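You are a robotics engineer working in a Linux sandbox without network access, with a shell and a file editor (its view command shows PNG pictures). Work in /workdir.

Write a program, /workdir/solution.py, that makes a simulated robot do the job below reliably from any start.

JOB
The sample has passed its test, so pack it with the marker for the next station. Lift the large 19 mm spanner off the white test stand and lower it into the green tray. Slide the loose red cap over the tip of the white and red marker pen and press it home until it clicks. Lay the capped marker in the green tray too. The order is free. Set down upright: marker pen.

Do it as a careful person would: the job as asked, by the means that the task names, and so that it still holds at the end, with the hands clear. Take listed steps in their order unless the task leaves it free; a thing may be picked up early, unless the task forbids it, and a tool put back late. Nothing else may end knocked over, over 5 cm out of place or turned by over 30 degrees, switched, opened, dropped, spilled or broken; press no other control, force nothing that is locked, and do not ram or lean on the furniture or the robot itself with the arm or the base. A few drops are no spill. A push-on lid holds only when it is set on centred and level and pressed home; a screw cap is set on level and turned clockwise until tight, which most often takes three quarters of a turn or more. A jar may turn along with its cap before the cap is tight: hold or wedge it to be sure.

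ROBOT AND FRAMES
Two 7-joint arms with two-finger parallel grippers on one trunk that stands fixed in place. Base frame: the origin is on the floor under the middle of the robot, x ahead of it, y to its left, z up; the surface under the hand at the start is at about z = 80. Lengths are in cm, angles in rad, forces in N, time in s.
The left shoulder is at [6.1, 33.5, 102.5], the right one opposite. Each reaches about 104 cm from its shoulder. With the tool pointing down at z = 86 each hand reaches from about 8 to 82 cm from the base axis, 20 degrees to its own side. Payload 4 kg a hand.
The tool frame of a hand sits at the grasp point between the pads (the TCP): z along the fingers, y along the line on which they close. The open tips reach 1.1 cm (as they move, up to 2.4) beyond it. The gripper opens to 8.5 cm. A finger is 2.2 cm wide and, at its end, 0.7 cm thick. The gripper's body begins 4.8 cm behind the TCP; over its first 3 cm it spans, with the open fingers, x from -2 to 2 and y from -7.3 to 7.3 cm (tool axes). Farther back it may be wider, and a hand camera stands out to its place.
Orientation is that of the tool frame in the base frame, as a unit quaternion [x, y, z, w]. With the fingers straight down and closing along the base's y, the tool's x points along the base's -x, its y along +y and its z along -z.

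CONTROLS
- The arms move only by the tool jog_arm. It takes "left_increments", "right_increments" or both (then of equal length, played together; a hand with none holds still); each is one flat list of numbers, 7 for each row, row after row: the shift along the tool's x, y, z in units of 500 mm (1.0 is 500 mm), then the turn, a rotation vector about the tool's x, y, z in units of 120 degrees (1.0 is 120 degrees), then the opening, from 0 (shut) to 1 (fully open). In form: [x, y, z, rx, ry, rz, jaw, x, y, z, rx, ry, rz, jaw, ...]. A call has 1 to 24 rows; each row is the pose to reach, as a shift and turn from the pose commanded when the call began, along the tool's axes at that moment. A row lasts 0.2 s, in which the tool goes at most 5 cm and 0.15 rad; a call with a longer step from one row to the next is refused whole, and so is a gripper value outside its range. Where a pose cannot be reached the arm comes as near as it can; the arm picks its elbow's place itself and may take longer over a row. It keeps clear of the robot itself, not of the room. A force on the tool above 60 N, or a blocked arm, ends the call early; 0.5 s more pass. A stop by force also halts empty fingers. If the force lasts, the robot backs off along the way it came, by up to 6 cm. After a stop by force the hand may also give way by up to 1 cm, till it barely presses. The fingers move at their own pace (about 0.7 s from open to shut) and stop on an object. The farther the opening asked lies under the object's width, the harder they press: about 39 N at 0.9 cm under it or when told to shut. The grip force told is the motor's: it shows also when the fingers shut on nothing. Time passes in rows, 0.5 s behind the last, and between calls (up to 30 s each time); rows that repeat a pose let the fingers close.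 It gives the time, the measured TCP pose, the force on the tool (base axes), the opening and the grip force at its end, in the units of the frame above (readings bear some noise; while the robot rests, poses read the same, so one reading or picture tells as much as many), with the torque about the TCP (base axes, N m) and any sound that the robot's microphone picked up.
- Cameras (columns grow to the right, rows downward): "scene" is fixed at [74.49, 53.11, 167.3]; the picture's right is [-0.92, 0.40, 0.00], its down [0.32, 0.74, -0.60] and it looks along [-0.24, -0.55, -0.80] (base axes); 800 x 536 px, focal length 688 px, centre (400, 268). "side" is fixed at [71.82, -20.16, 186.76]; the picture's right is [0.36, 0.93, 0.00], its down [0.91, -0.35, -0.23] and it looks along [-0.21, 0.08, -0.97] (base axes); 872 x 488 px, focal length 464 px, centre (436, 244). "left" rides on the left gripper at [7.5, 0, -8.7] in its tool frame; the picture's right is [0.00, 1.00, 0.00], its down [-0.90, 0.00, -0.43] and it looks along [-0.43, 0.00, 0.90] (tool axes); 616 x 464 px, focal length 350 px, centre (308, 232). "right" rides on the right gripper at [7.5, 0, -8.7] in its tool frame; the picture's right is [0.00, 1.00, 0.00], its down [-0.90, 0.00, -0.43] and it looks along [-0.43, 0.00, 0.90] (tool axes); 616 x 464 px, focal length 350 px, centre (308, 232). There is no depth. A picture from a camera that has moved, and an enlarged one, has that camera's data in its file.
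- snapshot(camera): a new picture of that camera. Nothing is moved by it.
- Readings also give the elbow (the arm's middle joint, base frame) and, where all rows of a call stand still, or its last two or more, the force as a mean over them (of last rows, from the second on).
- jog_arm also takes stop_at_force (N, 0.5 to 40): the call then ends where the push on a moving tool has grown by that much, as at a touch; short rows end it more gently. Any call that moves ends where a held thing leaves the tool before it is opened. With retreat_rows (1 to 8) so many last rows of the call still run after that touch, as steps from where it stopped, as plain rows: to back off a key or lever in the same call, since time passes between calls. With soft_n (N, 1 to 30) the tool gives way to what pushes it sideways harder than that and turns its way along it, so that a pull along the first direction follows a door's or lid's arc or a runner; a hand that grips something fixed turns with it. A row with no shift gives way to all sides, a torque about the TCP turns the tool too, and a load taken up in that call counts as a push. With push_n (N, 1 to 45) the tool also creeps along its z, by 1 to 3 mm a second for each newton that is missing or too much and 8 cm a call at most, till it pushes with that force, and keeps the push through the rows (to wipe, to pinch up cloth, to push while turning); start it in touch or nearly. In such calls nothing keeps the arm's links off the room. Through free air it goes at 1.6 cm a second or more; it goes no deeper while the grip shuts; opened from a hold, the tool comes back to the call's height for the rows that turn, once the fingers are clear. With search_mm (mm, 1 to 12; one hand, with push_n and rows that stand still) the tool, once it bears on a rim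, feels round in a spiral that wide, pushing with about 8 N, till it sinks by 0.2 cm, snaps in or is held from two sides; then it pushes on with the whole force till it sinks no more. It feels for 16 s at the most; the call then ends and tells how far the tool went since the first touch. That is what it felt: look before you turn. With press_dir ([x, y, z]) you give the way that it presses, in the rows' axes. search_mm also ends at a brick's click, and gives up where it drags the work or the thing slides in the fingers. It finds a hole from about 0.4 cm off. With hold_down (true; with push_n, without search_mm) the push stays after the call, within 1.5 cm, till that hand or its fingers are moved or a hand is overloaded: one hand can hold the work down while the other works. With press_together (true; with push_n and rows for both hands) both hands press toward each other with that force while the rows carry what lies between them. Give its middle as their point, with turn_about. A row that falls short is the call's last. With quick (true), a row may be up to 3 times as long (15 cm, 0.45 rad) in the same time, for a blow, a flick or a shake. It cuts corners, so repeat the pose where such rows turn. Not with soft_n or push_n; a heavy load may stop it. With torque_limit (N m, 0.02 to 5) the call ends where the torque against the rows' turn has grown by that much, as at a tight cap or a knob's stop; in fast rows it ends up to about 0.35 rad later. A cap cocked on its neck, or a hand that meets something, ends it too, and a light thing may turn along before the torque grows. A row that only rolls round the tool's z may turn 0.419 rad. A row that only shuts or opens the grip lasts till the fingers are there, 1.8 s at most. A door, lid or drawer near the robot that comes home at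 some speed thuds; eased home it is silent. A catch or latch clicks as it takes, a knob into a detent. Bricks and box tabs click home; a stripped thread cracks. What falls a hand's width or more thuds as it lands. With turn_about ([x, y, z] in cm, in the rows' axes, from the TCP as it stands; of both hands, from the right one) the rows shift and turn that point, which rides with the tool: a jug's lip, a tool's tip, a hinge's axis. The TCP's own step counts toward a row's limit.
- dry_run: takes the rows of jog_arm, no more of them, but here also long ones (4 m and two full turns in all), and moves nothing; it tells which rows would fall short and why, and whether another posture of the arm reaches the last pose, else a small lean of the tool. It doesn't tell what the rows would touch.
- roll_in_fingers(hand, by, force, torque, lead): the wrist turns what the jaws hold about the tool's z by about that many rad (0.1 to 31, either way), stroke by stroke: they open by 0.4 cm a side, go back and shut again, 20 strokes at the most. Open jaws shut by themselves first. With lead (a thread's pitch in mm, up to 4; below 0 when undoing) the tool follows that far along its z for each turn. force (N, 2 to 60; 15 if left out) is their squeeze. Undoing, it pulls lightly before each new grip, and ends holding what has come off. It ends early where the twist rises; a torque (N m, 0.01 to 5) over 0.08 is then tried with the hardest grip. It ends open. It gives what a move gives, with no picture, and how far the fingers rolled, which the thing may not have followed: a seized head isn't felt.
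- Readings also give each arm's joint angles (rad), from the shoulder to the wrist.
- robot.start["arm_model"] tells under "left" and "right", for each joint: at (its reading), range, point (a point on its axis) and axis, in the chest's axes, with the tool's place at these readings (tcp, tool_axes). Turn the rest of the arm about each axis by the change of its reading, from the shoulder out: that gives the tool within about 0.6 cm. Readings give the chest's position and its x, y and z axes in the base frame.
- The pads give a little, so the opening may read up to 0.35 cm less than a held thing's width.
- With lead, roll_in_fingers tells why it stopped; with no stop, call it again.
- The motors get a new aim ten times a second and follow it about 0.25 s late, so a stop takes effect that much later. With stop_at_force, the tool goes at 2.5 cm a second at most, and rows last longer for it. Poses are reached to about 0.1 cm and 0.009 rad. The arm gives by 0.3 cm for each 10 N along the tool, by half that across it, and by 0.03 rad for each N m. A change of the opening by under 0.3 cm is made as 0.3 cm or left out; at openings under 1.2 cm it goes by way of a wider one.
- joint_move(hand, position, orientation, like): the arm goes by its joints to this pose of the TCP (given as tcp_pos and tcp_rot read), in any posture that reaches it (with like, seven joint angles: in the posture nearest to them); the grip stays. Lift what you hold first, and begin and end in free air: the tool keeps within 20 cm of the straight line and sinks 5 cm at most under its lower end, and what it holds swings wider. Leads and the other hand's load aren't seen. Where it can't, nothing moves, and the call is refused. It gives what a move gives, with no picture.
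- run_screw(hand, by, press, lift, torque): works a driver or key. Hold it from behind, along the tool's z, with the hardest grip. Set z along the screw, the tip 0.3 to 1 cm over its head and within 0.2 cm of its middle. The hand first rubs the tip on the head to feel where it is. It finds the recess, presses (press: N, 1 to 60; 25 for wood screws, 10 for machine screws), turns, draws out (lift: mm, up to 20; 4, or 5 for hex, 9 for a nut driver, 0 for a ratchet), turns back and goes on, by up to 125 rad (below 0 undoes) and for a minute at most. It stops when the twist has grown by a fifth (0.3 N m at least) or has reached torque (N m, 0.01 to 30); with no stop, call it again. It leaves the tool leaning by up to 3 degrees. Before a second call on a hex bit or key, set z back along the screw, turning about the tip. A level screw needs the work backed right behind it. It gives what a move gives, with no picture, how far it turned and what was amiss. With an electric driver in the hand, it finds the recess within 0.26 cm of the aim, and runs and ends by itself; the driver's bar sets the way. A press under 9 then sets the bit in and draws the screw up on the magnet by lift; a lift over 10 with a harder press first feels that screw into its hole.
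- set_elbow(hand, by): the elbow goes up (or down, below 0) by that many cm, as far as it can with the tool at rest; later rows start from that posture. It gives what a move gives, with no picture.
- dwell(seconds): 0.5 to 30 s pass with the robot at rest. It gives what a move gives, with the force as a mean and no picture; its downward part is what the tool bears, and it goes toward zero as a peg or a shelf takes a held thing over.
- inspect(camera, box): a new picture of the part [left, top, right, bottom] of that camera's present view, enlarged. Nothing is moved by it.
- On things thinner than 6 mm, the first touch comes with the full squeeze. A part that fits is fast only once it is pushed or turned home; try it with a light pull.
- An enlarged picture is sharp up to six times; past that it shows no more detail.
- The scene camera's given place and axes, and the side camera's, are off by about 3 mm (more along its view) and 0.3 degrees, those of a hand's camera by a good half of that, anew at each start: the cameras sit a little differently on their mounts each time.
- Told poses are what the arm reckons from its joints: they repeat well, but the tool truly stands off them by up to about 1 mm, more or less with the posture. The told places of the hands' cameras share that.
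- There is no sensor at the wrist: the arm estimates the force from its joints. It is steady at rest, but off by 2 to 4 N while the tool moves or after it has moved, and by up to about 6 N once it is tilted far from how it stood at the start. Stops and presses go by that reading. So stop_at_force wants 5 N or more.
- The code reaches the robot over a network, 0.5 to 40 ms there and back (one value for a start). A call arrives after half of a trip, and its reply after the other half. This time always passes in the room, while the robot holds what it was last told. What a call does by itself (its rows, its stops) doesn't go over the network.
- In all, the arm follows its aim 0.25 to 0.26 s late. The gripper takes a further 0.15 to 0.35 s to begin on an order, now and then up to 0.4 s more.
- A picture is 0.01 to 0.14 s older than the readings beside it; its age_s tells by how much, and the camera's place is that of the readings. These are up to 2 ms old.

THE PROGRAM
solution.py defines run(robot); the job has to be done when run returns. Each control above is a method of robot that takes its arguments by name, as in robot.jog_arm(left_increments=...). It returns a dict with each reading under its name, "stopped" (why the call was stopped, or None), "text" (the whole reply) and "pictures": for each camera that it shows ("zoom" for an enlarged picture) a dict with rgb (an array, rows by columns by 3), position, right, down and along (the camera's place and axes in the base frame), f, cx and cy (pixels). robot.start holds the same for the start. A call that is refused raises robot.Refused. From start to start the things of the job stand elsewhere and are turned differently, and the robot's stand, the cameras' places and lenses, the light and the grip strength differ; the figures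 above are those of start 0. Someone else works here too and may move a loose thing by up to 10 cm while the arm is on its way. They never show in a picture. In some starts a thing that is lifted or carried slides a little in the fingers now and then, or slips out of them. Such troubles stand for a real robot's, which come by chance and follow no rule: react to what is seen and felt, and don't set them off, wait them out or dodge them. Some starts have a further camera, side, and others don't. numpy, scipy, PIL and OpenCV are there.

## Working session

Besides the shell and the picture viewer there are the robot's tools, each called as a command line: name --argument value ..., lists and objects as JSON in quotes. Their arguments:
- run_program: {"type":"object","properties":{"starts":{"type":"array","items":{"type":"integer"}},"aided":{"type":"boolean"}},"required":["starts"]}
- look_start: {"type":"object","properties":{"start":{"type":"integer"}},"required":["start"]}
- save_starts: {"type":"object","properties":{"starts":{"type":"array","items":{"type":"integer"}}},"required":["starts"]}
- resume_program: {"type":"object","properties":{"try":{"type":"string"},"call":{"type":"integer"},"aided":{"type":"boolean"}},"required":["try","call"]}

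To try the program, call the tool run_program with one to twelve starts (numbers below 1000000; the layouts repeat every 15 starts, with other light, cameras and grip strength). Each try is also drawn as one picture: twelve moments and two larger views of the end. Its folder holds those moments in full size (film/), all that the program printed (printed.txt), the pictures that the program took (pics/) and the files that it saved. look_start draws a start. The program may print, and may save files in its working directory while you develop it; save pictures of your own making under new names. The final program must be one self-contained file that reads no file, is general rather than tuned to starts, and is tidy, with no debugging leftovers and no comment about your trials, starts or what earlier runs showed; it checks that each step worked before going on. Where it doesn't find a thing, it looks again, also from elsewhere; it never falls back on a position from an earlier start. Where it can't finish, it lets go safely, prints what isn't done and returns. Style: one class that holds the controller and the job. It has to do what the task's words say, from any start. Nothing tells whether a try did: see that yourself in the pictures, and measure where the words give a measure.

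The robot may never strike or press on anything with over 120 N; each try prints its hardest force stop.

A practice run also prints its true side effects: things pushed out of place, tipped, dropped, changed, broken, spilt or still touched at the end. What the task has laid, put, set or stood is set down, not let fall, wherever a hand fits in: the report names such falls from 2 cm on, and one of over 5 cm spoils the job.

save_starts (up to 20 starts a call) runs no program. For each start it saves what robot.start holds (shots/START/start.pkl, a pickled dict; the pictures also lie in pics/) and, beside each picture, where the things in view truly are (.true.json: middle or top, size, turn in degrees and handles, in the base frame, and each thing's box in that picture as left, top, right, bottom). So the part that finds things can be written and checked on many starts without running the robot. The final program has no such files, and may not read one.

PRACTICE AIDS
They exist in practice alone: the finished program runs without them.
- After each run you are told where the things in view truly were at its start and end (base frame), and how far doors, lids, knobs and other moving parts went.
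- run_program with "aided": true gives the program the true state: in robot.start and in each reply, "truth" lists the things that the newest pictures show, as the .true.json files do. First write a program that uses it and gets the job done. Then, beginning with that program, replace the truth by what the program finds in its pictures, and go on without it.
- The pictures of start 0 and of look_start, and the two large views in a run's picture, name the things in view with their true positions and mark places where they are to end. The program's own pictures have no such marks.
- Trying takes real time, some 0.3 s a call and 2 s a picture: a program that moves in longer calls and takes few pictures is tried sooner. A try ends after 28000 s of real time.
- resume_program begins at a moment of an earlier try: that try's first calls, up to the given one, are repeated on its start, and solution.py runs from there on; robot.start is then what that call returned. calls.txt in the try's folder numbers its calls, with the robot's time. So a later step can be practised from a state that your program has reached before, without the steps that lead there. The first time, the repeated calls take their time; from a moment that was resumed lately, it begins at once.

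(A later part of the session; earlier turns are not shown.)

```bash
cd /workdir; ls; wc src/*.py; cat src/a_head.py
```

```text
__pycache__
dev
pics
runs
shots
solution.py
src
src_v1
src_v2
start0
  394  2729 19758 src/a_head.py
  946  5683 49625 src/b_job.py
   71   605  4852 src/hooks.py
    7    14   154 src/x_cap.py
   26   119  1088 src/x_drop.py
 1444  9150 75477 total
"""Cap the marker and pack it, with the spanner, into the green tray.

Lengths are in cm. A pose is a 4 x 4 matrix. A thing's x axis is its long one: toward
the marker's tip, the cap's closed end or the spanner's open jaw. The capped marker is
called the pen.
"""
from itertools import product

import cv2
import numpy as np
from numpy.linalg import inv, norm
from scipy import fft, ndimage
from scipy.spatial.distance import cdist
from scipy.spatial.transform import Rotation

X, Y, Z = np.eye(3)
BENCH = 80.0
AREA = np.array([[30.0, -65.0], [100.0, 75.0]])     # the part of the room that is searched
RIGHTMOST = -59                                     # the hands stay to the left of this y
CLUTTER = 11                                        # how tall unknown things are taken to be
MARGIN = 1.5                                        # room that is kept round a moving hand
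SIDE = {"left": 1, "right": -1}
OTHER = {"left": "right", "right": "left"}
OPEN = 8.5
UPPER_ARM, FOREARM, HAND = 42.1, 31.4, 31.0
PLAIN_POSTURE = [0, 0.4, 0, 1.3, 0, 1.4, 0]         # joint angles with the elbow up and nothing wound
BARRED = 1000                                       # the cost of what can't be done
STANDOFF = 12                                       # from how far a hand closes in on a thing
# Lookouts for the left camera (mirrored for the right one): its place and what it looks at.
POSTS = [((63, 12, BENCH + 42), (68, 13)), ((64, 42, BENCH + 38), (70, 48)),
         ((58, 5, BENCH + 34), (58, 0)), ((54, 8, BENCH + 36), (58, -25))]
PARKING = ((60, 41, BENCH + 40), (61, 34))

RED, GREEN, PLAIN = range(3)                        # what an outline encloses
# Round things as cylinders along x: from, to, radius, colour.
BARREL = [(-5.9, -5.1, 0.9, RED), (-5.1, 2.8, 0.9, PLAIN)]
ROUND = {
    "marker": BARREL + [(2.8, 4.9, 0.65, PLAIN), (4.9, 5.9, 0.2, RED)],
    "pen": BARREL + [(2.9, 7.3, 0.9, RED)],
    "cap": [(-2.2, 2.2, 0.9, RED)],
}
CAP_AT_NIB, CAP_HOME = 8.1, 5.1                     # places of the cap along the marker
CAP_FRONT = -0.6                                    # up to here the cap sticks out of the fingers
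LYING = {"marker": 0.9, "pen": 0.9, "cap": 0.9, "spanner": 0.5}     # height of the long axis
# How lying things are gripped: the places along them, the best place, the best lean in
# degrees, and the costs of having the camera toward +x and toward -x.
LYING_GRASPS = {"marker": (np.arange(-4.5, 1.6, 0.5), 0.5, 0, (0, 1)), "cap": ([0.3, 0.6], 0.6, 35, (3, 0)),
                "pen": (np.arange(1, 6), 5, 35, (0, 0.5)), "spanner": (np.arange(-7, 6, 0.5), 0, 0, (0, 0))}
TRAY = np.array([13.5, 10.0, 6.0])                  # half length, half width, height
TRAY_WALL, TRAY_FLOOR = 0.3, 0.4
PLATE_TOP, PAD_TOP, PAD_RADIUS = 83.8, 85.15, 3.05  # the test stand's plate and its rubber pad
# The test stand's measuring head and post, as balls, from the top of the pad.
STAND = np.array([(0, -1.6, 11, 1.6), (0, -1.9, 13, 1.9), (4.2, -1.3, 18.5, 3.8), (4.2, -1, 13, 2.5),
                  (8, 0, 13.5, 2.5), (12, 1.5, 13.5, 2.5), *((16, 2.8, z, 3) for z in range(7, 30, 4))])
BALANCE = 0.8                                       # where the spanner's weight bears on the pad
SEEN = {"marker": 0.14, "pen": 0.17, "cap": 0.27, "spanner": 0.15, "tray": 0.14}    # least match


def unit(v):
    return v / np.maximum(norm(v, axis=-1, keepdims=True), 1e-9)


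def pose(place=(0, 0, 0), turn=(0, 0, 0)):
    """The pose (or poses) of a place and a rotation vector."""
    rotation = Rotation.from_rotvec(turn).as_matrix()
    result = np.zeros(np.broadcast_shapes(np.shape(place)[:-1], rotation.shape[:-2]) + (4, 4))
    result[..., :3, :3], result[..., :3, 3], result[..., 3, 3] = rotation, place, 1
    return result


def turned(axis, degrees):
    return pose(turn=np.multiply.outer(np.radians(degrees), axis))


def carried(poses, points):
    """Points given in the frame of each pose, in the frame that the poses are given in."""
    return points @ np.swapaxes(poses[..., :3, :3], -1, -2) + poses[..., None, :3, 3]


def moved(change, balls):
    return np.column_stack([carried(change, balls[:, :3]), balls[:, 3]])


def raised(poses, height):
    return pose((0, 0, height)) @ poses


def backed(tools, distance):
    return tools @ pose((0, 0, -distance))


def gap_between(a, b):
    """The distance and the angle in degrees between poses."""
    change = inv(a) @ b
    cosine = (np.trace(change, axis1=-2, axis2=-1) - 2) / 2
    return norm(change[..., :3, 3], axis=-1), np.degrees(np.arccos(np.clip(cosine, -1, 1)))


def swing(start, end):
    """The shortest turn from one direction to another, as a rotation vector."""
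    axis = np.cross(start, end)
    return unit(axis) * np.arctan2(norm(axis), start @ end)


def stands(thing):
    return thing[..., 2, 0] > 0.97


def propped(thing):
    return (abs(thing[..., 2, 0]) > 0.01) & ~stands(thing)


def hand_balls(opening):
    """The gripper, its camera and the wrist as balls (x, y, z, radius) in the tool's frame."""
    tip, half = finger_tip(opening), opening / 2
    finger = [(x, half + 0.35, tip - z, 0.45) for x in (-0.65, 0.65) for z in (0.45, 1.8, 3.2)]
    finger += [(0, half + 1.2, tip - 4.8, 1.4), (0, 3.2 + 0.6 * half, tip - 6.6, 1.4),
               (0, 4.8 + 0.25 * half, -6.5, 1.5), (0, 3.4, -8.5, 2.0), (6, 2.2, -15.5, 3.0)]
    body = [(0, 0, -8.5, 3.6), (0, 0, -12, 3.9), (-4.2, 0, -9.2, 2.0), (-4.2, 0, -11.5, 2.0),
            (8, 0, -10, 2.4), *((0, 0, -z, 4.7) for z in range(16, 35, 4))]
    return np.vstack([finger, np.multiply(finger, (1, -1, 1, 1)), body])


def finger_tip(opening):
    return 2.4 - 1.3 * (opening / OPEN) ** 2


def thing_balls(name):
    if name == "spanner":
        return np.array([(*point[:2], 0, 0.35) for point in OUTLINES[name][0][::2]])
    start, end = ROUND[name][0][0], ROUND[name][-1][1]
    return np.array([(x, 0, 0, 0.9) for x in np.linspace(start + 0.9, end - 0.9, 7)])


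def project(picture, points):
    """Pixel places of points; not a number behind the camera."""
    local = (points - picture["position"]) @ picture["axes"]
    scale = picture["f"] / np.where(local[..., 2:] > 1, local[..., 2:], np.nan)
    return local[..., :2] * scale + (picture["cx"] - 0.5, picture["cy"] - 0.5)


def sample(image, pixels):
    """The image's values at a 2-D array of pixel places; not a number outside it."""
    pixels = np.nan_to_num(pixels, nan=-9).astype(np.float32)
    return cv2.remap(image, pixels, None, cv2.INTER_LINEAR, borderValue=(np.nan,) * 4)


def outline(name):
    """Points, tangents, colours and part numbers along a thing's edges.

    The edges run anticlockwise round what they enclose, as seen from the thing's +z.
    Of the rims of a round thing, only the half on that side is given.
    """
    def arc(centre, first, second, start, end, count):
        angles = np.radians(np.linspace(start, end, count + 1))[:, None]
        return centre + first * np.cos(angles) + second * np.sin(angles)

    parts = []
    for start, end, radius, colour in ROUND.get(name, ()):
        edge = np.linspace((start, -radius, 0), (end, -radius, 0), 5 + int(2 * (end - start)))
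        sides = [edge, edge[::-1] * (1, -1, 1)]
        rim = 0.94 * radius
        rims = [arc(s * X, rim * Z, way * rim * Y, -70, 70, 2 + int(7 * radius))
                for s, way in ((start, -1), (end, 1)) if colour == RED]
        groups = [[stroke] for stroke in sides + rims] if rims and end - start > 2 else [sides + rims]
        parts += [(colour, strokes) for strokes in groups]
    if name == "spanner":
        shaft = np.linspace((-9.5, 0.52, 0), (7, 0.78, 0), 21)
        half = [shaft[:11], shaft[10:], arc(10.65 * X, 2 * X, 2 * Y, 55, 160, 10)]
        ring = [arc(-11.45 * X + 0.15 * Z, 1.43 * X, 1.43 * Y, a, a + 90, 5) for a in range(45, 360, 90)]
        root = arc(11.1 * X, X, Y, 115, 245, 7)
        parts = [(PLAIN, [stroke]) for stroke in (*half, *(h * (1, -1, 1) for h in half), *ring, root)]
    if name == "tray":
        corners = np.array([(1, 1), (-1, 1), (-1, -1), (1, -1)]) * TRAY[:2]
        parts = [(GREEN, [np.linspace((*corners[i - 1], z), (*corners[i], z), 13) for z in (0, TRAY[2])])
                 for i in range(4)]
    rows = [((a + b) / 2, unit(b - a), colour, number)
            for number, (colour, strokes) in enumerate(parts)
            for stroke in strokes for a, b in zip(stroke, stroke[1:])]
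    return [np.array(column) for column in zip(*rows)]


OUTLINES = {name: outline(name) for name in (*LYING, "tray")}


def prepared(picture):
    """A picture with its layers: redness, greenness and the doubled direction of its edges."""
    r, g, b = cv2.split(cv2.GaussianBlur(picture["rgb"].astype(np.float32), (0, 0), 0.7))
    shades = cv2.merge([np.log(r + g + b + 60), np.log((g + 20) / (r + 20))])
    shades -= cv2.GaussianBlur(shades, (0, 0), 2.5)
    slope = np.gradient(shades, axis=1) + 1j * np.gradient(shades, axis=0)
    power = (abs(slope) ** 2).sum(axis=-1).astype(np.float32)
    edges = (slope ** 2).sum(axis=-1) / (power / 2 + cv2.GaussianBlur(power, (0, 0), 2.5) + 0.015 ** 2)
    layers = np.dstack([np.clip(3.5 * (r - np.maximum(g, b)) / (r + 40) - 0.1, 0, 1),
                        np.clip(8 * (g - np.maximum(r, b)) / (g + 30) - 0.5, 0, 1),
                        edges.real, edges.imag]).astype(np.float32)
    axes = np.column_stack([picture[key] for key in ("right", "down", "along")])
    return dict(picture, layers={0: layers}, axes=axes)


def blurred(picture, pixels):
    """The picture's layers blurred by about so many pixels, and the blur that was used."""
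    blur = 2.0 ** np.clip(np.round(np.log2(pixels)), 0, 5)
    if blur not in picture["layers"]:
        picture["layers"][blur] = cv2.GaussianBlur(picture["layers"][0], (0, 0), blur)
    return picture["layers"][blur], blur


def evidence(name, poses, picture, slack):
    """How well each outline point, at each pose, lies on an edge of its kind (up to 1)."""
    points, tangents, colours, _ = OUTLINES[name]
    if name in ROUND:
        eye = carried(inv(poses), picture["position"][None])[:, 0]
        poses = poses @ pose(turn=np.outer(np.arctan2(-eye[:, 1], eye[:, 2]), X))
        # An end that faces the camera is bounded by the far half of its rim.
        first, last = ROUND[name][0][0], ROUND[name][-1][1]
        facing = np.isclose(points[:, 0], np.clip(eye[:, :1], first, last))
        mirror = np.where(facing[..., None], (1, 1, -1), 1)
        points, tangents = points * mirror, tangents * mirror
    pixels = project(picture, carried(poses, points))
    along = unit(project(picture, carried(poses, points + 0.1 * tangents)) - pixels)
    distance = np.median(norm(poses[:, :3, 3] - picture["position"], axis=1))
    layers, blur = blurred(picture, slack * picture["f"] / distance)
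    across = along[..., ::-1] * (-1, 1)
    step = sample(layers, pixels - 1.5 * blur * across) - sample(layers, pixels + 1.5 * blur * across)
    edge = sample(layers, pixels)[..., 2:] @ (1, -1j) * (across @ (1, 1j)) ** 2
    return np.choose(colours, (step[..., RED], step[..., GREEN], edge.real * blur ** 0.3))


def pooled(views):
    """The mean over the views that show a point, counting for less where they are few."""
    return np.nansum(views, axis=0) / (np.isfinite(views).sum(axis=0) + 0.5)


def combined(parts, weights=None):
    """One score from those of a thing's parts, which is high only where all are seen."""
    return np.exp(np.average(np.log(np.maximum(parts, 0) + 0.03), axis=0, weights=weights)) - 0.03


def match(name, poses, pictures, slack=0.1, up_to=np.inf, covered=None):
    """How well the pictures show the thing, up to a place along its x, at each pose.

    Some of its parts may lie outside the pictures or, but for a marker's tail, at covered points.
    """
    views = np.array([evidence(name, poses, picture, slack) for picture in pictures])
    points, _, _, parts = OUTLINES[name]
    if covered:
        views[:, covered(carried(poses, points)) & ((points[:, 0] > 0) | (name == "spanner"))] = np.nan
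    used = points[:, 0] < up_to
    members = used & (parts == np.unique(parts[used])[:, None])
    members = members / members.sum(axis=1, keepdims=True)
    in_view = members @ np.isfinite(views).any(axis=0).T + 1e-6
    return combined(members @ pooled(views).T / in_view, in_view) * np.minimum(in_view.mean(axis=0) / 0.6, 1) ** 2


def fit(name, guess, pictures, spread, slack=0.4, frame=None, **limits):
    """The pose near the guess that matches best.

    The spread is in cm along, and degrees about, the axes of the frame, or else of the guess.
    """
    def varied(draws):
        return frame @ pose(*np.hsplit(draws * spread, 2)) @ inv(frame) @ guess

    frame = guess if frame is None else frame
    random = np.random.default_rng(0)
    spread = np.array(spread) * np.repeat((1, np.pi / 180), 3)
    mean, cover = np.zeros(6), np.eye(6)
    for step in np.geomspace(slack, 0.05, 14):
        draws = np.clip(random.multivariate_normal(mean, cover, 160), -4, 4)
        scores = match(name, varied(draws), pictures, step, **limits)
        best = draws[np.argsort(0.0005 * (draws ** 2).sum(axis=1) - scores)[:20]]
        cover = 0.3 * cover + 0.7 * (best - mean).T @ (best - mean) / len(best)
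        mean = best.mean(axis=0)
    return varied(mean)


def level_grid(cell, height, area=AREA):
    axes = [np.arange(low, high, cell) for low, high in area.T]
    return np.stack(np.meshgrid(*axes, height, indexing="ij"), axis=-1)


def patches(pictures, colour, height, area):
    """Where the patches of a colour would be if they were at that height."""
    places = []
    for picture in pictures:
        mask = (picture["layers"][0][..., colour] > 0.5).astype(np.uint8)
        _, _, stats, centres = cv2.connectedComponentsWithStats(mask)
        for count, centre in zip(stats[1:, cv2.CC_STAT_AREA], centres[1:]):
            ray = picture["axes"] @ (*(centre + 0.5 - (picture["cx"], picture["cy"])), picture["f"])
            size = (height - picture["position"][2]) / ray[2]
            place = picture["position"] + size * ray
            sized = 0.15 < count * size ** 2 < 30 if colour == RED else count * size ** 2 > 60
            if (size > 0 and sized and (np.clip(place[:2], *area) == place[:2]).all()
                    and all(norm(place - known) > 0.4 for known in places)):
                places.append(place)
    return places


def spanner_guesses(pictures, height, area, cell=0.4):
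    """The level poses at that height where the edges of all pictures best form a spanner."""
    grid = level_grid(cell, height, area)[:, :, 0]
    views = []
    for picture in pictures:
        pixels = project(picture, grid)
        layers, _ = blurred(picture, 0.15 * picture["f"] / max(picture["position"][2] - height, 5))
        edges = sample(layers, pixels)[..., 2:] @ (1, 1j)
        normal = np.sqrt(edges).conj()
        slope = [(normal * (np.gradient(pixels, axis=i) @ (1, 1j))).real for i in (0, 1)]
        views.append(abs(edges) * np.exp(2j * np.arctan2(slope[1], slope[0])))
    size = [fft.next_fast_len(n) for n in grid.shape[:2]]
    spectrum = fft.fft2(pooled(views).astype(np.complex64), size)
    points, tangents, _, parts = OUTLINES["spanner"]
    headings = np.arange(0, 360, 3)
    scores = []
    for spin in np.exp(1j * np.radians(headings)):
        places = np.round(points @ (1, 1j, 0) * spin / cell)
        stencils = np.zeros((parts.max() + 1, *size), np.complex64)
        np.add.at(stencils, (parts, places.real.astype(int), places.imag.astype(int)),
                  -(tangents @ (1, 1j, 0) * spin) ** 2 / np.bincount(parts)[parts])
        scores.append(combined(fft.ifft2(spectrum * fft.fft2(stencils).conj()).real))
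    scores = np.array(scores)[:, :len(grid), :grid.shape[1]]
    best = scores.max(axis=0)
    peaks = np.argwhere(best == ndimage.maximum_filter(best, 9))
    peaks = peaks[np.argsort(-best[tuple(peaks.T)])[:6]]
    return [pose(grid[i, j]) @ turned(Z, headings[scores[:, i, j].argmax()]) for i, j in peaks]


def guesses(name, pictures, area):
    """Poses in the area at which the pictures may show the thing: level, propped up or upright."""
    if name == "tray":
        return [pose((*place[:2], BENCH)) @ turned(Z, heading) for heading in range(0, 180, 15)
                for place in patches(pictures, GREEN, BENCH + TRAY[2] / 2, area)]
    found = []
    if name == "spanner":
        for height in (0.7, 2.5, PLATE_TOP + 0.5 - BENCH, PAD_TOP + 0.5 - BENCH):
            rise = np.degrees(np.arcsin((height - 0.5) / 12.5))
            rises = [0] * (not 1 < height < 4) + [rise, -rise] * (height > 1)
            for guess in spanner_guesses(pictures, BENCH + height, area):
                found.extend(guess @ turned(Y, rises))
        return found
    headings = turned(Z, np.arange(0, 360, 15 if name == "cap" else 5))
    first, last = ROUND[name][0][0], ROUND[name][-1][1]
    rises = range(-45, 61, 15) if name == "pen" else [0]
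    for middle in [(start + end) / 2 for start, end, _, colour in ROUND[name] if colour == RED]:
        for floor, rise in [(PLATE_TOP, 0), (BENCH, 90), *((BENCH, rise) for rise in rises)]:
            sine = np.sin(np.radians(rise))
            height = floor + LYING[name] * np.sqrt(1 - sine ** 2) + middle * sine - min(first * sine, last * sine)
            turns = headings[:1 if rise == 90 else None] @ turned(Y, -rise) @ pose(-middle * X)
            for place in patches(pictures, RED, height + 0.2, area):
                found.extend(pose(place) @ turns)
    return found


def hollowness(cap, picture):
    """How much darker the middle of the cap's end at -x is than its rim (0 for the closed end)."""
    radii = np.array([0.15, 0.3, 0.45, 0.8])[:, None, None]
    rings = radii * turned(X, np.arange(0, 360, 15))[:, :3, 2] + ROUND["cap"][0][0] * X
    red = sample(picture["rgb"][..., 0].astype(np.float32), project(picture, carried(cap, rings)))
    return 1 - np.percentile(red[:3], 25) / np.median(red[3])


def tray_pixels(picture, tray):
    """Which pixels show the tray."""
    corners = np.array(list(product((-1, 1), (-1, 1), (0, 1)))) * (TRAY + 0.5)
    pixels = project(picture, carried(tray, corners))
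    hull = np.zeros(picture["rgb"].shape[:2], np.uint8)
    if np.isfinite(pixels).all():
        cv2.fillConvexPoly(hull, cv2.convexHull(pixels.astype(np.int32)), 1)
    return (hull > 0) & (picture["layers"][0][..., GREEN] > 0.5)


def bare_pixels(picture, seeds):
    """Which pixels show the bare bench: those joined to the seeds by an even, like colour."""
    shades = np.log(cv2.GaussianBlur(picture["rgb"].astype(np.float32), (0, 0), 1.2) + 20)
    pixels = project(picture, seeds[None])
    seen = np.isfinite(sample(shades, pixels)[0, :, 0])
    if seen.sum() < 30:
        return np.zeros(shades.shape[:2], bool)
    at = tuple(np.round(pixels[0, seen]).astype(int).T[::-1])
    shades -= np.median(shades[at], axis=0)
    light = shades.mean(axis=-1)
    slope = np.hypot(*np.gradient(light - cv2.GaussianBlur(light, (0, 0), 4)))
    like = (norm(shades - light[..., None], axis=-1) < 0.06) & (light > -0.7) & (slope < 0.008)
    labels, _ = ndimage.label(ndimage.binary_opening(like, iterations=2))
    seeded = np.bincount(labels[at], minlength=labels.max() + 1) >= min(0.08 * seen.sum(), 25)
    return ndimage.binary_dilation(seeded[labels] & (labels > 0), iterations=2)


def seen_through(pictures, masks, points):
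    """Whether at least two of the pictures have their mask behind each point of a grid."""
    rows = points.reshape(len(points), -1, 3)
    votes = sum(sample(mask.astype(np.float32), project(picture, rows)) > 0.5
                for picture, mask in zip(pictures, masks))
    return votes.reshape(points.shape[:-1]) >= 2
```

```bash
cd /workdir; sed -n 1,480p src/b_job.py
```

```text
class Packer:
    """The controller and the job. A step that doesn't work out raises RuntimeError."""

    def __init__(self, robot):
        self.robot = robot
        self.now = robot.start
        self.opening = {hand: min(self.now[hand + "_width"], OPEN) for hand in SIDE}
        self.shoulder = {
            hand: self.now["chest position"]
            + np.dot(self.now["arm_model"][hand]["point"][1], self.now["chest axes"]) for hand in SIDE}
        self.first_pictures = {name: prepared(p) for name, p in self.now["pictures"].items()}
        self.first_tools = {hand: self.tool(hand) for hand in SIDE}
        self.held = dict.fromkeys(SIDE)     # hand -> the name of what it holds
        self.grip = {}                      # hand -> that thing's pose in the tool's frame
        self.rests = {}                     # name -> pose, of the things whose place is known
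        self.lost = {}                      # name -> where it was last, of the others
        self.set_down = set()               # what was set down by hand, rather than let fall
        self.failed = []                    # tool poses that didn't work out
        self.capped = False
        self.clicked = False
        self.pad = None                     # the top of the test stand's pad
        self.bare = None                    # map of the bare bench
        self.front = None                   # x of its front edge
        self.field = None                   # distances to the things that stand on it

    # ---- Moving ----

    def tool(self, hand):
        turn = Rotation.from_quat(self.now[hand + "_tcp_rot"]).as_rotvec()
        return pose(self.now[hand + "_tcp_pos"], turn)

    def held_pose(self, hand):
        return self.tool(hand) @ self.grip[hand]

    def rows(self, hand, path):
        steps = inv(self.tool(hand)) @ np.array(path)
        turns = Rotation.from_matrix(steps[:, :3, :3]).as_rotvec()
        for before, turn in zip(turns, turns[1:]):
            if norm(turn - before) > np.pi:     # keep counting past a half turn
                turn -= 2 * np.pi * unit(turn)
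        jaws = np.full((len(steps), 1), self.opening[hand] / OPEN)
        rows = np.hstack([steps[:, :3, 3] / 50, turns / np.radians(120), jaws])
        return {hand + "_increments": rows.ravel().tolist()}

    def jog(self, hand, path, **options):
        """Play a path, a pose a row. Returns why it was stopped, if it was."""
        for first in range(0, len(path), 22):
            rows = path[first:first + 22]
            self.now = self.robot.jog_arm(**self.rows(hand, rows), **options)
            heard = "".join(self.now["text"].split("heard")[1:])
            self.clicked |= "snap" in heard or "click" in heard
            self.check_holds()
            if self.now["stopped"]:
                return self.now["stopped"]
            distance, angle = gap_between(self.tool(hand), rows[-1])
            if "out of reach" in self.now["text"] and (distance > 0.7 or angle > 3):
                return "out of reach"
        return None

    def check_holds(self):
        for hand, name in self.held.items():
            if name and self.now[hand + "_width"] < 0.8:
                self.held[hand] = None
                self.lost[name] = self.held_pose(hand)[:3, 3]
                raise RuntimeError(f"the {name} slipped out of the {hand} hand")

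    def follow(self, hand, path):
        """Play a path; if it is stopped, come a little way back along it."""
        passed = np.vstack([[self.tool(hand)], path])
        trouble = self.jog(hand, path)
        if trouble:
            reached = np.argmin(np.add(*gap_between(self.tool(hand), passed)))
            self.jog(hand, self.line(hand, self.tool(hand), passed[max(reached - 3, 0)], 1.2))
            raise RuntimeError(f"the {hand} arm didn't get there ({trouble})")

    def posture(self, hand, tools):
        """The arm's stretch, its wrist's bend and roll and its upper arm's lean, with the elbow up."""
        arm = backed(tools, HAND)[..., :3, 3] - self.shoulder[hand]
        stretch, line = norm(arm, axis=-1, keepdims=True), unit(arm)
        cosine = np.clip((FOREARM ** 2 + stretch ** 2 - UPPER_ARM ** 2) / (2 * FOREARM * stretch), -1, 1)
        forearm = line * cosine - unit(Z - line * line[..., 2:]) * np.sqrt(1 - cosine ** 2)
        x, y, z = np.einsum("...ji,...j->i...", tools[..., :3, :3], forearm)
        lean = ((arm - FOREARM * forearm) * unit(line * (1, 1, 0))).sum(axis=-1) / UPPER_ARM
        return stretch[..., 0], np.arccos(np.clip(z, -1, 1)), -SIDE[hand] * np.arctan2(y, x), lean

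    def strain(self, hand, tools):
        """A cost that grows toward the limits of the arm."""
        stretch, bend, roll, lean = self.posture(hand, tools)
        excess = [(stretch - 66) / 7, (40 - stretch) / 5, (bend - 1.75) / 0.3, (0.45 - bend) / 0.25,
                  (abs(roll) - 1.6) / 1.5, (abs(roll) - 2.3) / 0.35, (0.3 - lean) / 0.2]
        beyond = (stretch > 71.8) | (bend > 2.0) | (abs(roll) > 2.85)
        return (np.maximum(excess, 0) ** 2).sum(axis=0) + BARRED * beyond

    def line(self, hand, start, end, pace):
        """Poses along a straight line; the hand rolls the way round that its wrist allows."""
        lean = swing(start[:3, 2], end[:3, 2])
        rest = inv(pose(turn=lean) @ start) @ end
        short = np.arctan2(rest[1, 0], rest[0, 0])
        unturned = gap_between(start, self.tool(hand))[1] < 5
        wrist = self.now[hand + "_joint angles"][6] if unturned else self.posture(hand, start)[2]
        paths = []
        for roll in (short, short - np.copysign(2 * np.pi, short)):
            turn = np.hypot(norm(lean), roll)
            count = max(norm(end[:3, 3] - start[:3, 3]) / pace, turn / min(pace / 20, 0.125))
            shares = np.linspace(0, 1, int(count) + 2)[1:, None]
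            paths.append(pose(turn=shares * lean) @ start @ pose(turn=shares * roll * Z))
            paths[-1][:, :3, 3] = start[:3, 3] + shares * (end - start)[:3, 3]
            if abs(roll) < 0.3 or abs(np.unwrap([wrist, *self.posture(hand, paths[-1])[2]])[-1]) < np.pi + 0.01:
                return paths[-1]
        return paths[0]

    def move(self, hand, goal, pace=1.2):
        self.follow(hand, self.line(hand, self.tool(hand), goal, pace))

    def feel(self, hand, goal, pace=0.5):
        """Move straight toward the goal until something is touched. Returns the way left."""
        for _ in range(3):
            start = self.tool(hand)
            if not self.jog(hand, self.line(hand, start, goal, pace), stop_at_force=6):
                return 0.0
            rest = gap_between(self.tool(hand), goal)[0]
            if rest < 1 or gap_between(start, self.tool(hand))[0] < 0.6:
                break
        return rest

    def set_opening(self, hand, opening):
        self.opening[hand] = opening
        self.jog(hand, [self.tool(hand)])

    # ---- Keeping clear ----

    def tray_depth(self, points):
        """How far inside the tray's inner walls points are, seen from above."""
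        if "tray" not in self.rests:
            return np.full(points.shape[:-1], -99.0)
        local = carried(inv(self.rests["tray"]), points)
        return (TRAY[:2] - TRAY_WALL - abs(local[..., :2])).min(axis=-1)

    def room(self, points):
        """The distance from points to what stands fixed on the bench."""
        if self.field is None:
            return np.full(points.shape[:-1], 99.0)
        cells = np.moveaxis(points - (*AREA[0], BENCH + 0.5), -1, 0)
        room = ndimage.map_coordinates(self.field, cells, order=1, mode="nearest")
        return np.maximum(room, self.tray_depth(points) + 1)

    def loose_balls(self, without=None):
        return [moved(thing, thing_balls(name))
                for name, thing in self.rests.items() if name in LYING and name != without]

    def balls(self, hand, opening=None):
        """The hand and what it holds as balls in the tool's frame."""
        balls = hand_balls(opening or max(self.opening[hand], self.now[hand + "_width"]))
        if self.held[hand]:
            balls = np.vstack([balls, moved(self.grip[hand], thing_balls(self.held[hand]))])
        return balls

    def clearance(self, points, without=None, others=()):
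        """The distance from points to all that is on the bench, but for one thing, and to other balls."""
        wall = np.hypot(abs(self.tray_depth(points) + TRAY_WALL / 2) - TRAY_WALL / 2,
                        np.maximum(points[..., 2] - BENCH - TRAY[2], 0))
        room = np.min([wall, self.room(points), points[..., 1] - RIGHTMOST], axis=0)
        others = [*others, *self.loose_balls(without)]
        if self.pad is not None:
            others.append(STAND + (*self.pad, 0))
        for balls in others:
            gaps = cdist(points.reshape(-1, 3), balls[:, :3]) - balls[:, 3]
            room = np.minimum(room, gaps.min(axis=1).reshape(room.shape))
        return room

    def crowding(self, hand, tools, opening=None, target=None, low=False, alone=False):
        """By how much the hand at each pose lacks its margin to the things round it.

        The target is not kept clear of, nor is the other arm if alone; low lets the hand
        come down to the bench.
        """
        balls, mate = self.balls(hand, opening), OTHER[hand]
        points = carried(tools, balls[:, :3])
        wrist = backed(self.tool(mate), HAND)[:3, 3]
        arm = [moved(self.tool(mate), self.balls(mate)) + (0, 0, 0, 1),
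               np.linspace((*wrist, 8), (*self.now[mate + "_elbow"], 8), 5)]
        room = np.minimum(self.clearance(points, target, () if alone else arm),
                          points[..., 2] - BENCH + low * MARGIN)
        return np.maximum(MARGIN - (room - balls[:, 3]).min(axis=-1), 0)

    def ways(self, hand, goal):
        """Paths up, over and down to the goal; they may swerve, and turn a long load on the way."""
        def through(*poses):
            return np.vstack([self.line(hand, a, b, pace) for a, b in zip(poses, poses[1:])])

        start = self.tool(hand)
        pace = 2.0 if self.held[hand] else 3.2
        twists = (0, 20, -20, 40, -40) if self.held[hand] == "spanner" else [0]
        for rise in (0, 2, 4, 6, 8, 11, 14, 18, 23):
            height = min(start[2, 3], goal[2, 3]) + rise
            first, last = (raised(end, max(height - end[2, 3], 0)) for end in (start, goal))
            up, over, down = through(start, first), through(first, last), through(last, goal)
            yield np.vstack([up, over, down])
            thirds = over[[len(over) // 4, len(over) * 2 // 3]]
            aside = np.cross((last - first)[:3, 3], Z)
            for swerve, twist in product((0, 0.12, -0.12, 0.25, -0.25), twists):
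                if (swerve or twist) and len(over) > 3:
                    bends = turned(Z, twist) @ thirds
                    bends[:, :3, 3] = thirds[:, :3, 3] + swerve * aside
                    yield np.vstack([up, through(first, *bends, last), down])
            if not self.held[hand] and rise in (0, 11):
                yield np.vstack([up, through(first, self.home(hand), goal)])

    def hazard(self, hand, path):
        """A cost for carrying a load high, near the bench's edge or over things it could fall on."""
        load = carried(path @ self.grip[hand], thing_balls(self.held[hand])[:, :3])
        below = load * (1, 1, 0) + (BENCH + 8) * Z
        over_things = np.maximum(4.5 - self.room(below).min(axis=1), self.near("pen", below, 4))
        by_edge = np.maximum(self.front + 8 - load[..., 0].mean(axis=1), 0)
        return 0.15 * load[..., 2].max() + (0.04 * np.maximum(over_things, 0) ** 2 + 0.05 * by_edge).sum()

    def home(self, hand):
        return pose((50, 26 * SIDE[hand], BENCH + 26)) @ turned(X, 180)

    def route(self, hand, goal, onward=(), careful=True):
        """The best path to the goal that the arm can follow; careful ones touch nothing."""
        ends = np.array([self.tool(hand), goal])
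        at_ends = self.crowding(hand, ends)
        options = []
        for path in self.ways(hand, goal):
            places = path[:, :3, 3]
            crowding = self.crowding(hand, path)
            allowed = ((cdist(places, ends[:, :3, 3]) < 8) * at_ends).max(axis=1) + 0.2
            if careful and (crowding > np.maximum(allowed, MARGIN - 0.3)).any():
                continue
            cost = (3 * (crowding ** 2).sum() + 3 * (self.strain(hand, path) >= BARRED).sum()
                    + 0.03 * norm(np.diff(places, axis=0), axis=1).sum())
            if self.held[hand]:
                cost += self.hazard(hand, path)
            if self.held[hand] == "spanner":    # it may sag
                cost += 0.2 * (self.crowding(hand, raised(path, -2)) ** 2).sum()
            options.append((cost, path))
        options.sort(key=lambda option: option[0])
        for _, path in options[:2] + options[4:12:6]:
            picks = np.unique(np.linspace(0, len(path) - 1, 23).round().astype(int))
            if "short" not in self.robot.dry_run(**self.rows(hand, [*path[picks], *onward]))["text"]:
                return path
        return None

    def untwist(self, hand):
        """Bring an arm into a plain posture, high over the bench. Returns whether it did."""
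        joints = abs(np.array(self.now[hand + "_joint angles"]))
        if joints[[0, 2, 4, 6]].max() < (1.8 if self.held[hand] else 0.8):
            return False
        home, tool = self.home(hand), self.tool(hand)
        shift = (home - tool)[:3, 3]
        for aloft in (pose(shift) @ tool, raised(tool, max(shift[2], 0))):
            path = self.route(hand, aloft)
            if path is not None:
                self.follow(hand, path)
                self.now = self.robot.joint_move(
                    hand=hand, position=home[:3, 3].tolist(), like=PLAIN_POSTURE,
                    orientation=Rotation.from_matrix(home[:3, :3]).as_quat().tolist())
                self.check_holds()
                return True
        return False

    def go(self, hand, goal):
        path = self.route(hand, goal)
        if path is None and self.untwist(hand):
            path = self.route(hand, goal)
        if path is None and not self.held[hand]:
            path = self.route(hand, goal, careful=False)
        if path is None:
            raise RuntimeError(f"the {hand} hand has no free way")
        self.follow(hand, path)

    def misgiving(self, tools):
        """A cost for being like poses that didn't work out."""
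        gaps = [gap_between(failed, tools) for failed in self.failed]
        return sum(4 * np.exp(-(distance / 2) ** 2 - (angle / 15) ** 2) for distance, angle in gaps)

    def approach(self, hand, tools, standoffs, costs, limit=25, **clearance):
        """Go to the standoff of the best of these poses. Returns its index, or None if none is good."""
        distance, angle = gap_between(self.tool(hand), standoffs)
        costs = (costs + self.strain(hand, tools) + self.strain(hand, standoffs) / 3
                 + self.misgiving(tools) + distance / 200 + angle / 400)
        best = np.argsort(costs)[:1500]
        for share, weight in ((0, 2), (0.3, 1), (0.6, 1), (1, 1)):
            passing = tools[best] + share * (standoffs[best] - tools[best])
            costs[best] += weight * self.crowding(hand, passing, low=True, **clearance) ** 2
        best = best[np.argsort(costs[best])]
        best = best[costs[best] <= limit]
        best = [best[rank] for rank in (0, 1, 4, 12, 30, 70) if rank < len(best)]
        for last_try in (False, True):
            for index in best:
                path = self.route(hand, standoffs[index], [tools[index]])
                if path is not None:
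                    self.follow(hand, path)
                    return index
            if last_try or not (best and self.untwist(hand)):
                return None

    def make_way(self, hand, point):
        """Take a hand out of the way of the other one, which is to work at the point."""
        if not self.held[hand]:
            self.park(hand)
        elif SIDE[hand] * (self.tool(hand)[1, 3] - point[1]) < 17:
            ahead, aside, up = np.array(list(product((7, 11, 15), (19, 23, 28), (6, 9, 13, 19)))).T
            tools = np.tile(self.tool(hand), (len(up), 1, 1))
            tools[:, :3, 3] = np.column_stack([self.front + ahead, point[1] + SIDE[hand] * aside, BENCH + up])
            self.approach(hand, tools, tools, up / 6 + abs(ahead - 12) / 8 + abs(aside - 23) / 8)

    # ---- Looking ----

    def camera(self, hand):
        """The present place and lens of a hand's camera."""
        first = self.first_pictures[hand]
        change = self.tool(hand) @ inv(self.first_tools[hand])
        return dict(first, position=carried(change, first["position"][None])[0],
                    axes=change[:3, :3] @ first["axes"])

    def snapshot(self, camera):
        return prepared(self.robot.snapshot(camera=camera)["pictures"][camera])

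    def look(self, point, radius, hands=SIDE):
        """Pictures of the point's surroundings from each hand's camera that has it in view."""
        pictures = []
        for hand in hands:
            camera = self.camera(hand)
            size = np.array(camera["rgb"].shape[1::-1])
            pixel = project(camera, point)
            if not ((pixel > 0) & (pixel < size)).all():
                continue
            half = radius * camera["f"] / norm(point - camera["position"])
            if half > size[1] / 2.5:
                pictures.append(self.snapshot(hand))
            else:
                box = np.clip([pixel - half, pixel + half], 0, size).astype(int).ravel().tolist()
                pictures.append(prepared(self.robot.inspect(camera=hand, box=box)["pictures"]["zoom"]))
        return pictures

    def aiming(self, hand, eye, target):
        """The tool's pose at which its camera looks from the eye at the target."""
        along = unit(np.subtract(target, eye))
        right = unit(np.cross(along, Z + unit((eye - self.shoulder[hand]) * (1, 1, 0))))
        first = self.first_pictures[hand]
        wanted, known = pose(eye), pose(first["position"])
        wanted[:3, :3] = np.column_stack([right, np.cross(along, right), along])
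        known[:3, :3] = first["axes"]
        return wanted @ inv(known) @ self.first_tools[hand]

    def take_post(self, hand, eye, target):
        """Bring an empty hand's camera to a lookout given for the left side."""
        mirror = (1, SIDE[hand], 1)
        goal = self.aiming(hand, np.multiply(eye, mirror), np.multiply((*target, BENCH), mirror))
        if gap_between(self.tool(hand), goal)[0] > 1:
            self.opening[hand] = OPEN
            self.go(hand, goal)

    def park(self, hand):
        if not self.held[hand]:
            self.take_post(hand, *PARKING)

    def watch(self, hand, point, distances=(33, 42, 52, 62), leans=(10, 22, 35, 50), sides=range(0, 360, 30)):
        """Point an empty hand's camera at the point, from as near and as steeply as it can."""
        distance, lean, side = np.array(list(product(distances, leans, sides))).T
        eyes = point + distance[:, None] * (turned(Z, side) @ turned(Y, lean))[:, :3, 2]
        tools = np.array([self.aiming(hand, eye, point) for eye in eyes])
        crossed = np.maximum(24 - SIDE[hand] * (eyes[:, 1] - self.tool(OTHER[hand])[1, 3]), 0)
        self.opening[hand] = OPEN
        return self.approach(hand, tools, tools, distance / 20 + lean / 40 + crossed / 3) is not None

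    def sweep(self, posts):
        """Pictures from the empty hands at each of these lookouts and from their parking places."""
        pictures = []
        for hand in SIDE:
            if not self.held[hand]:
                for eye, target in (*posts, PARKING):
                    self.attempt(self.take_post, hand, eye, target)
                    pictures.append(self.snapshot(hand))
        return pictures

    def ground(self, points):
        """The height of the highest known surface below each point."""
        depth = self.tray_depth(points)
        level = BENCH + TRAY_FLOOR * (depth > 0)
        off = 0 if self.pad is None else norm((points - self.pad)[..., :2], axis=-1)
        for top, over in ((PLATE_TOP, off < 12), (PAD_TOP, off < PAD_RADIUS + 1.3),
                          (BENCH + TRAY[2], abs(depth + TRAY_WALL / 2) < 0.8)):
            level[over & (points[..., 2] > top - 0.5)] = top
        return level

    def covered(self, points):
        """Which points lie on the bench under something."""
        return (self.room(points) < 0) & (points[..., 2] < BENCH + 2.5)

    def can_rest(self, name, poses):
        """At which poses the thing is on the bench, not inside anything and, if tilted, borne by something."""
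        points = carried(poses, thing_balls(name)[:, :3])
        buried = self.room(points) < -0.3
        aloft = points[..., 2] > points[..., 2].min(axis=1, keepdims=True) + 0.7
        borne = (aloft & (self.clearance(points, name) < 2.2)).any(axis=1) & (buried.mean(axis=1) < 0.3)
        on_bench = (poses[:, 0, 3] > self.front - 2) | (self.tray_depth(poses[:, :3, 3]) > 0)
        return on_bench & np.where(propped(poses), borne, buried.mean(axis=1) < 0.7)

    def refined(self, name, guess, pictures):
        """The resting pose near a guess that fits the pictures best, and how well it does."""
        if name == "tray":
            found = fit(name, guess, pictures, (2.5, 2.5, 0, 0, 0, 8), 2.0)
            return found, match(name, found[None], pictures, 0.5)[0]
        points = carried(guess, thing_balls(name)[:, :3])
        low = points[points[:, 2].argmin()]
        height = self.ground(low[None] if abs(guess[2, 0]) > 0.01 else points).max() + LYING[name]
        guess = raised(guess, height - low[2])
        frame = pose((*low[:2], height) if propped(guess) else guess[:3, 3],
                     np.arctan2(-guess[0, 1], guess[1, 1]) * Z)
        spread = (0.4, 0.4, 0, 0, 4 * propped(guess), 0 if stands(guess) else 8 if name == "cap" else 3)
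        found = fit(name, guess, pictures, spread, frame=frame, covered=self.covered)
        score = match(name, found[None], pictures, 0.15, covered=self.covered)[0]
        if propped(guess):
            rise = np.sign(guess[2, 0]) * found[2, 0] * np.ptp(thing_balls(name)[:, 0])
            score *= 0.85 * (rise > 1.2 and self.can_rest(name, found[None])[0])
        return found, score

    def candidates(self, name, pictures, area):
        """The few most likely poses, each unlike the others, of the thing in the area."""
        poses = np.array(guesses(name, pictures, area)).reshape(-1, 4, 4)
        if self.field is None:
            poses = poses[~propped(poses)]
        elif name != "tray":
            poses = poses[self.can_rest(name, poses)]
        slack = 2.0 if name == "tray" else 0.35
        scores = [match(name, poses[i:i + 2000], pictures, slack, covered=self.covered)
                  for i in range(0, len(poses), 2000)]
        poses = poses[np.argsort(-np.concatenate([[], *scores]))]
        chosen = []
        for rest in (poses[~propped(poses)], poses[propped(poses)]):
            for _ in range(4):
                if len(rest):
                    chosen.append(rest[0])
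                    distance, angle = gap_between(rest[0], rest)
                    rest = rest[(distance > 1.2) | (angle > 12)]
        return chosen

    def search(self, name, pictures, area=AREA):
        """Note where the pictures show the thing at rest: where it was, or else in the area, if any.

        Returns whether they do.
        """
        best, score, known = None, 0, self.rests.pop(name, None)
        if known is not None:
            self.lost[name] = known[:3, 3]
            if pictures:
                best, score = self.refined(name, known, pictures)
        if pictures and area is not None and score < 1.4 * SEEN[name]:
            fits = [self.refined(name, guess, pictures) for guess in self.candidates(name, pictures, area)]
            other, other_score = max(fits, key=lambda found: found[1], default=(None, 0))
            if score < max(SEEN[name], 0.75 * other_score):
                best, score = other, other_score
        if score >= SEEN[name]:
            self.rests[name] = best
        return name in self.rests

    def look_for(self, name, pictures=None):
        """Search round the place where the thing was last. Returns whether it is there."""
        point = self.rests[name][:3, 3] if name in self.rests else self.lost[name]
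        area = point[:2] + np.array([[-25], [25]])
        return self.search(name, pictures or self.look(point, 20), area)

    def find(self, name):
        """Make sure that the thing's place is known, looking from elsewhere if need be."""
        if name in self.rests:
            return
        if name in self.lost:
            point = self.lost[name] = np.append(self.lost[name][:2], BENCH + 2)
            for hand in sorted(SIDE, key=lambda hand: -SIDE[hand] * point[1]):
                if not self.held[hand]:
                    if name != "tray":
                        self.make_way(OTHER[hand], point)
                    if self.watch(hand, point, (38, 46, 56)) and self.look_for(name):
                        return
        for posts in (POSTS[:1], POSTS[1:]):
```

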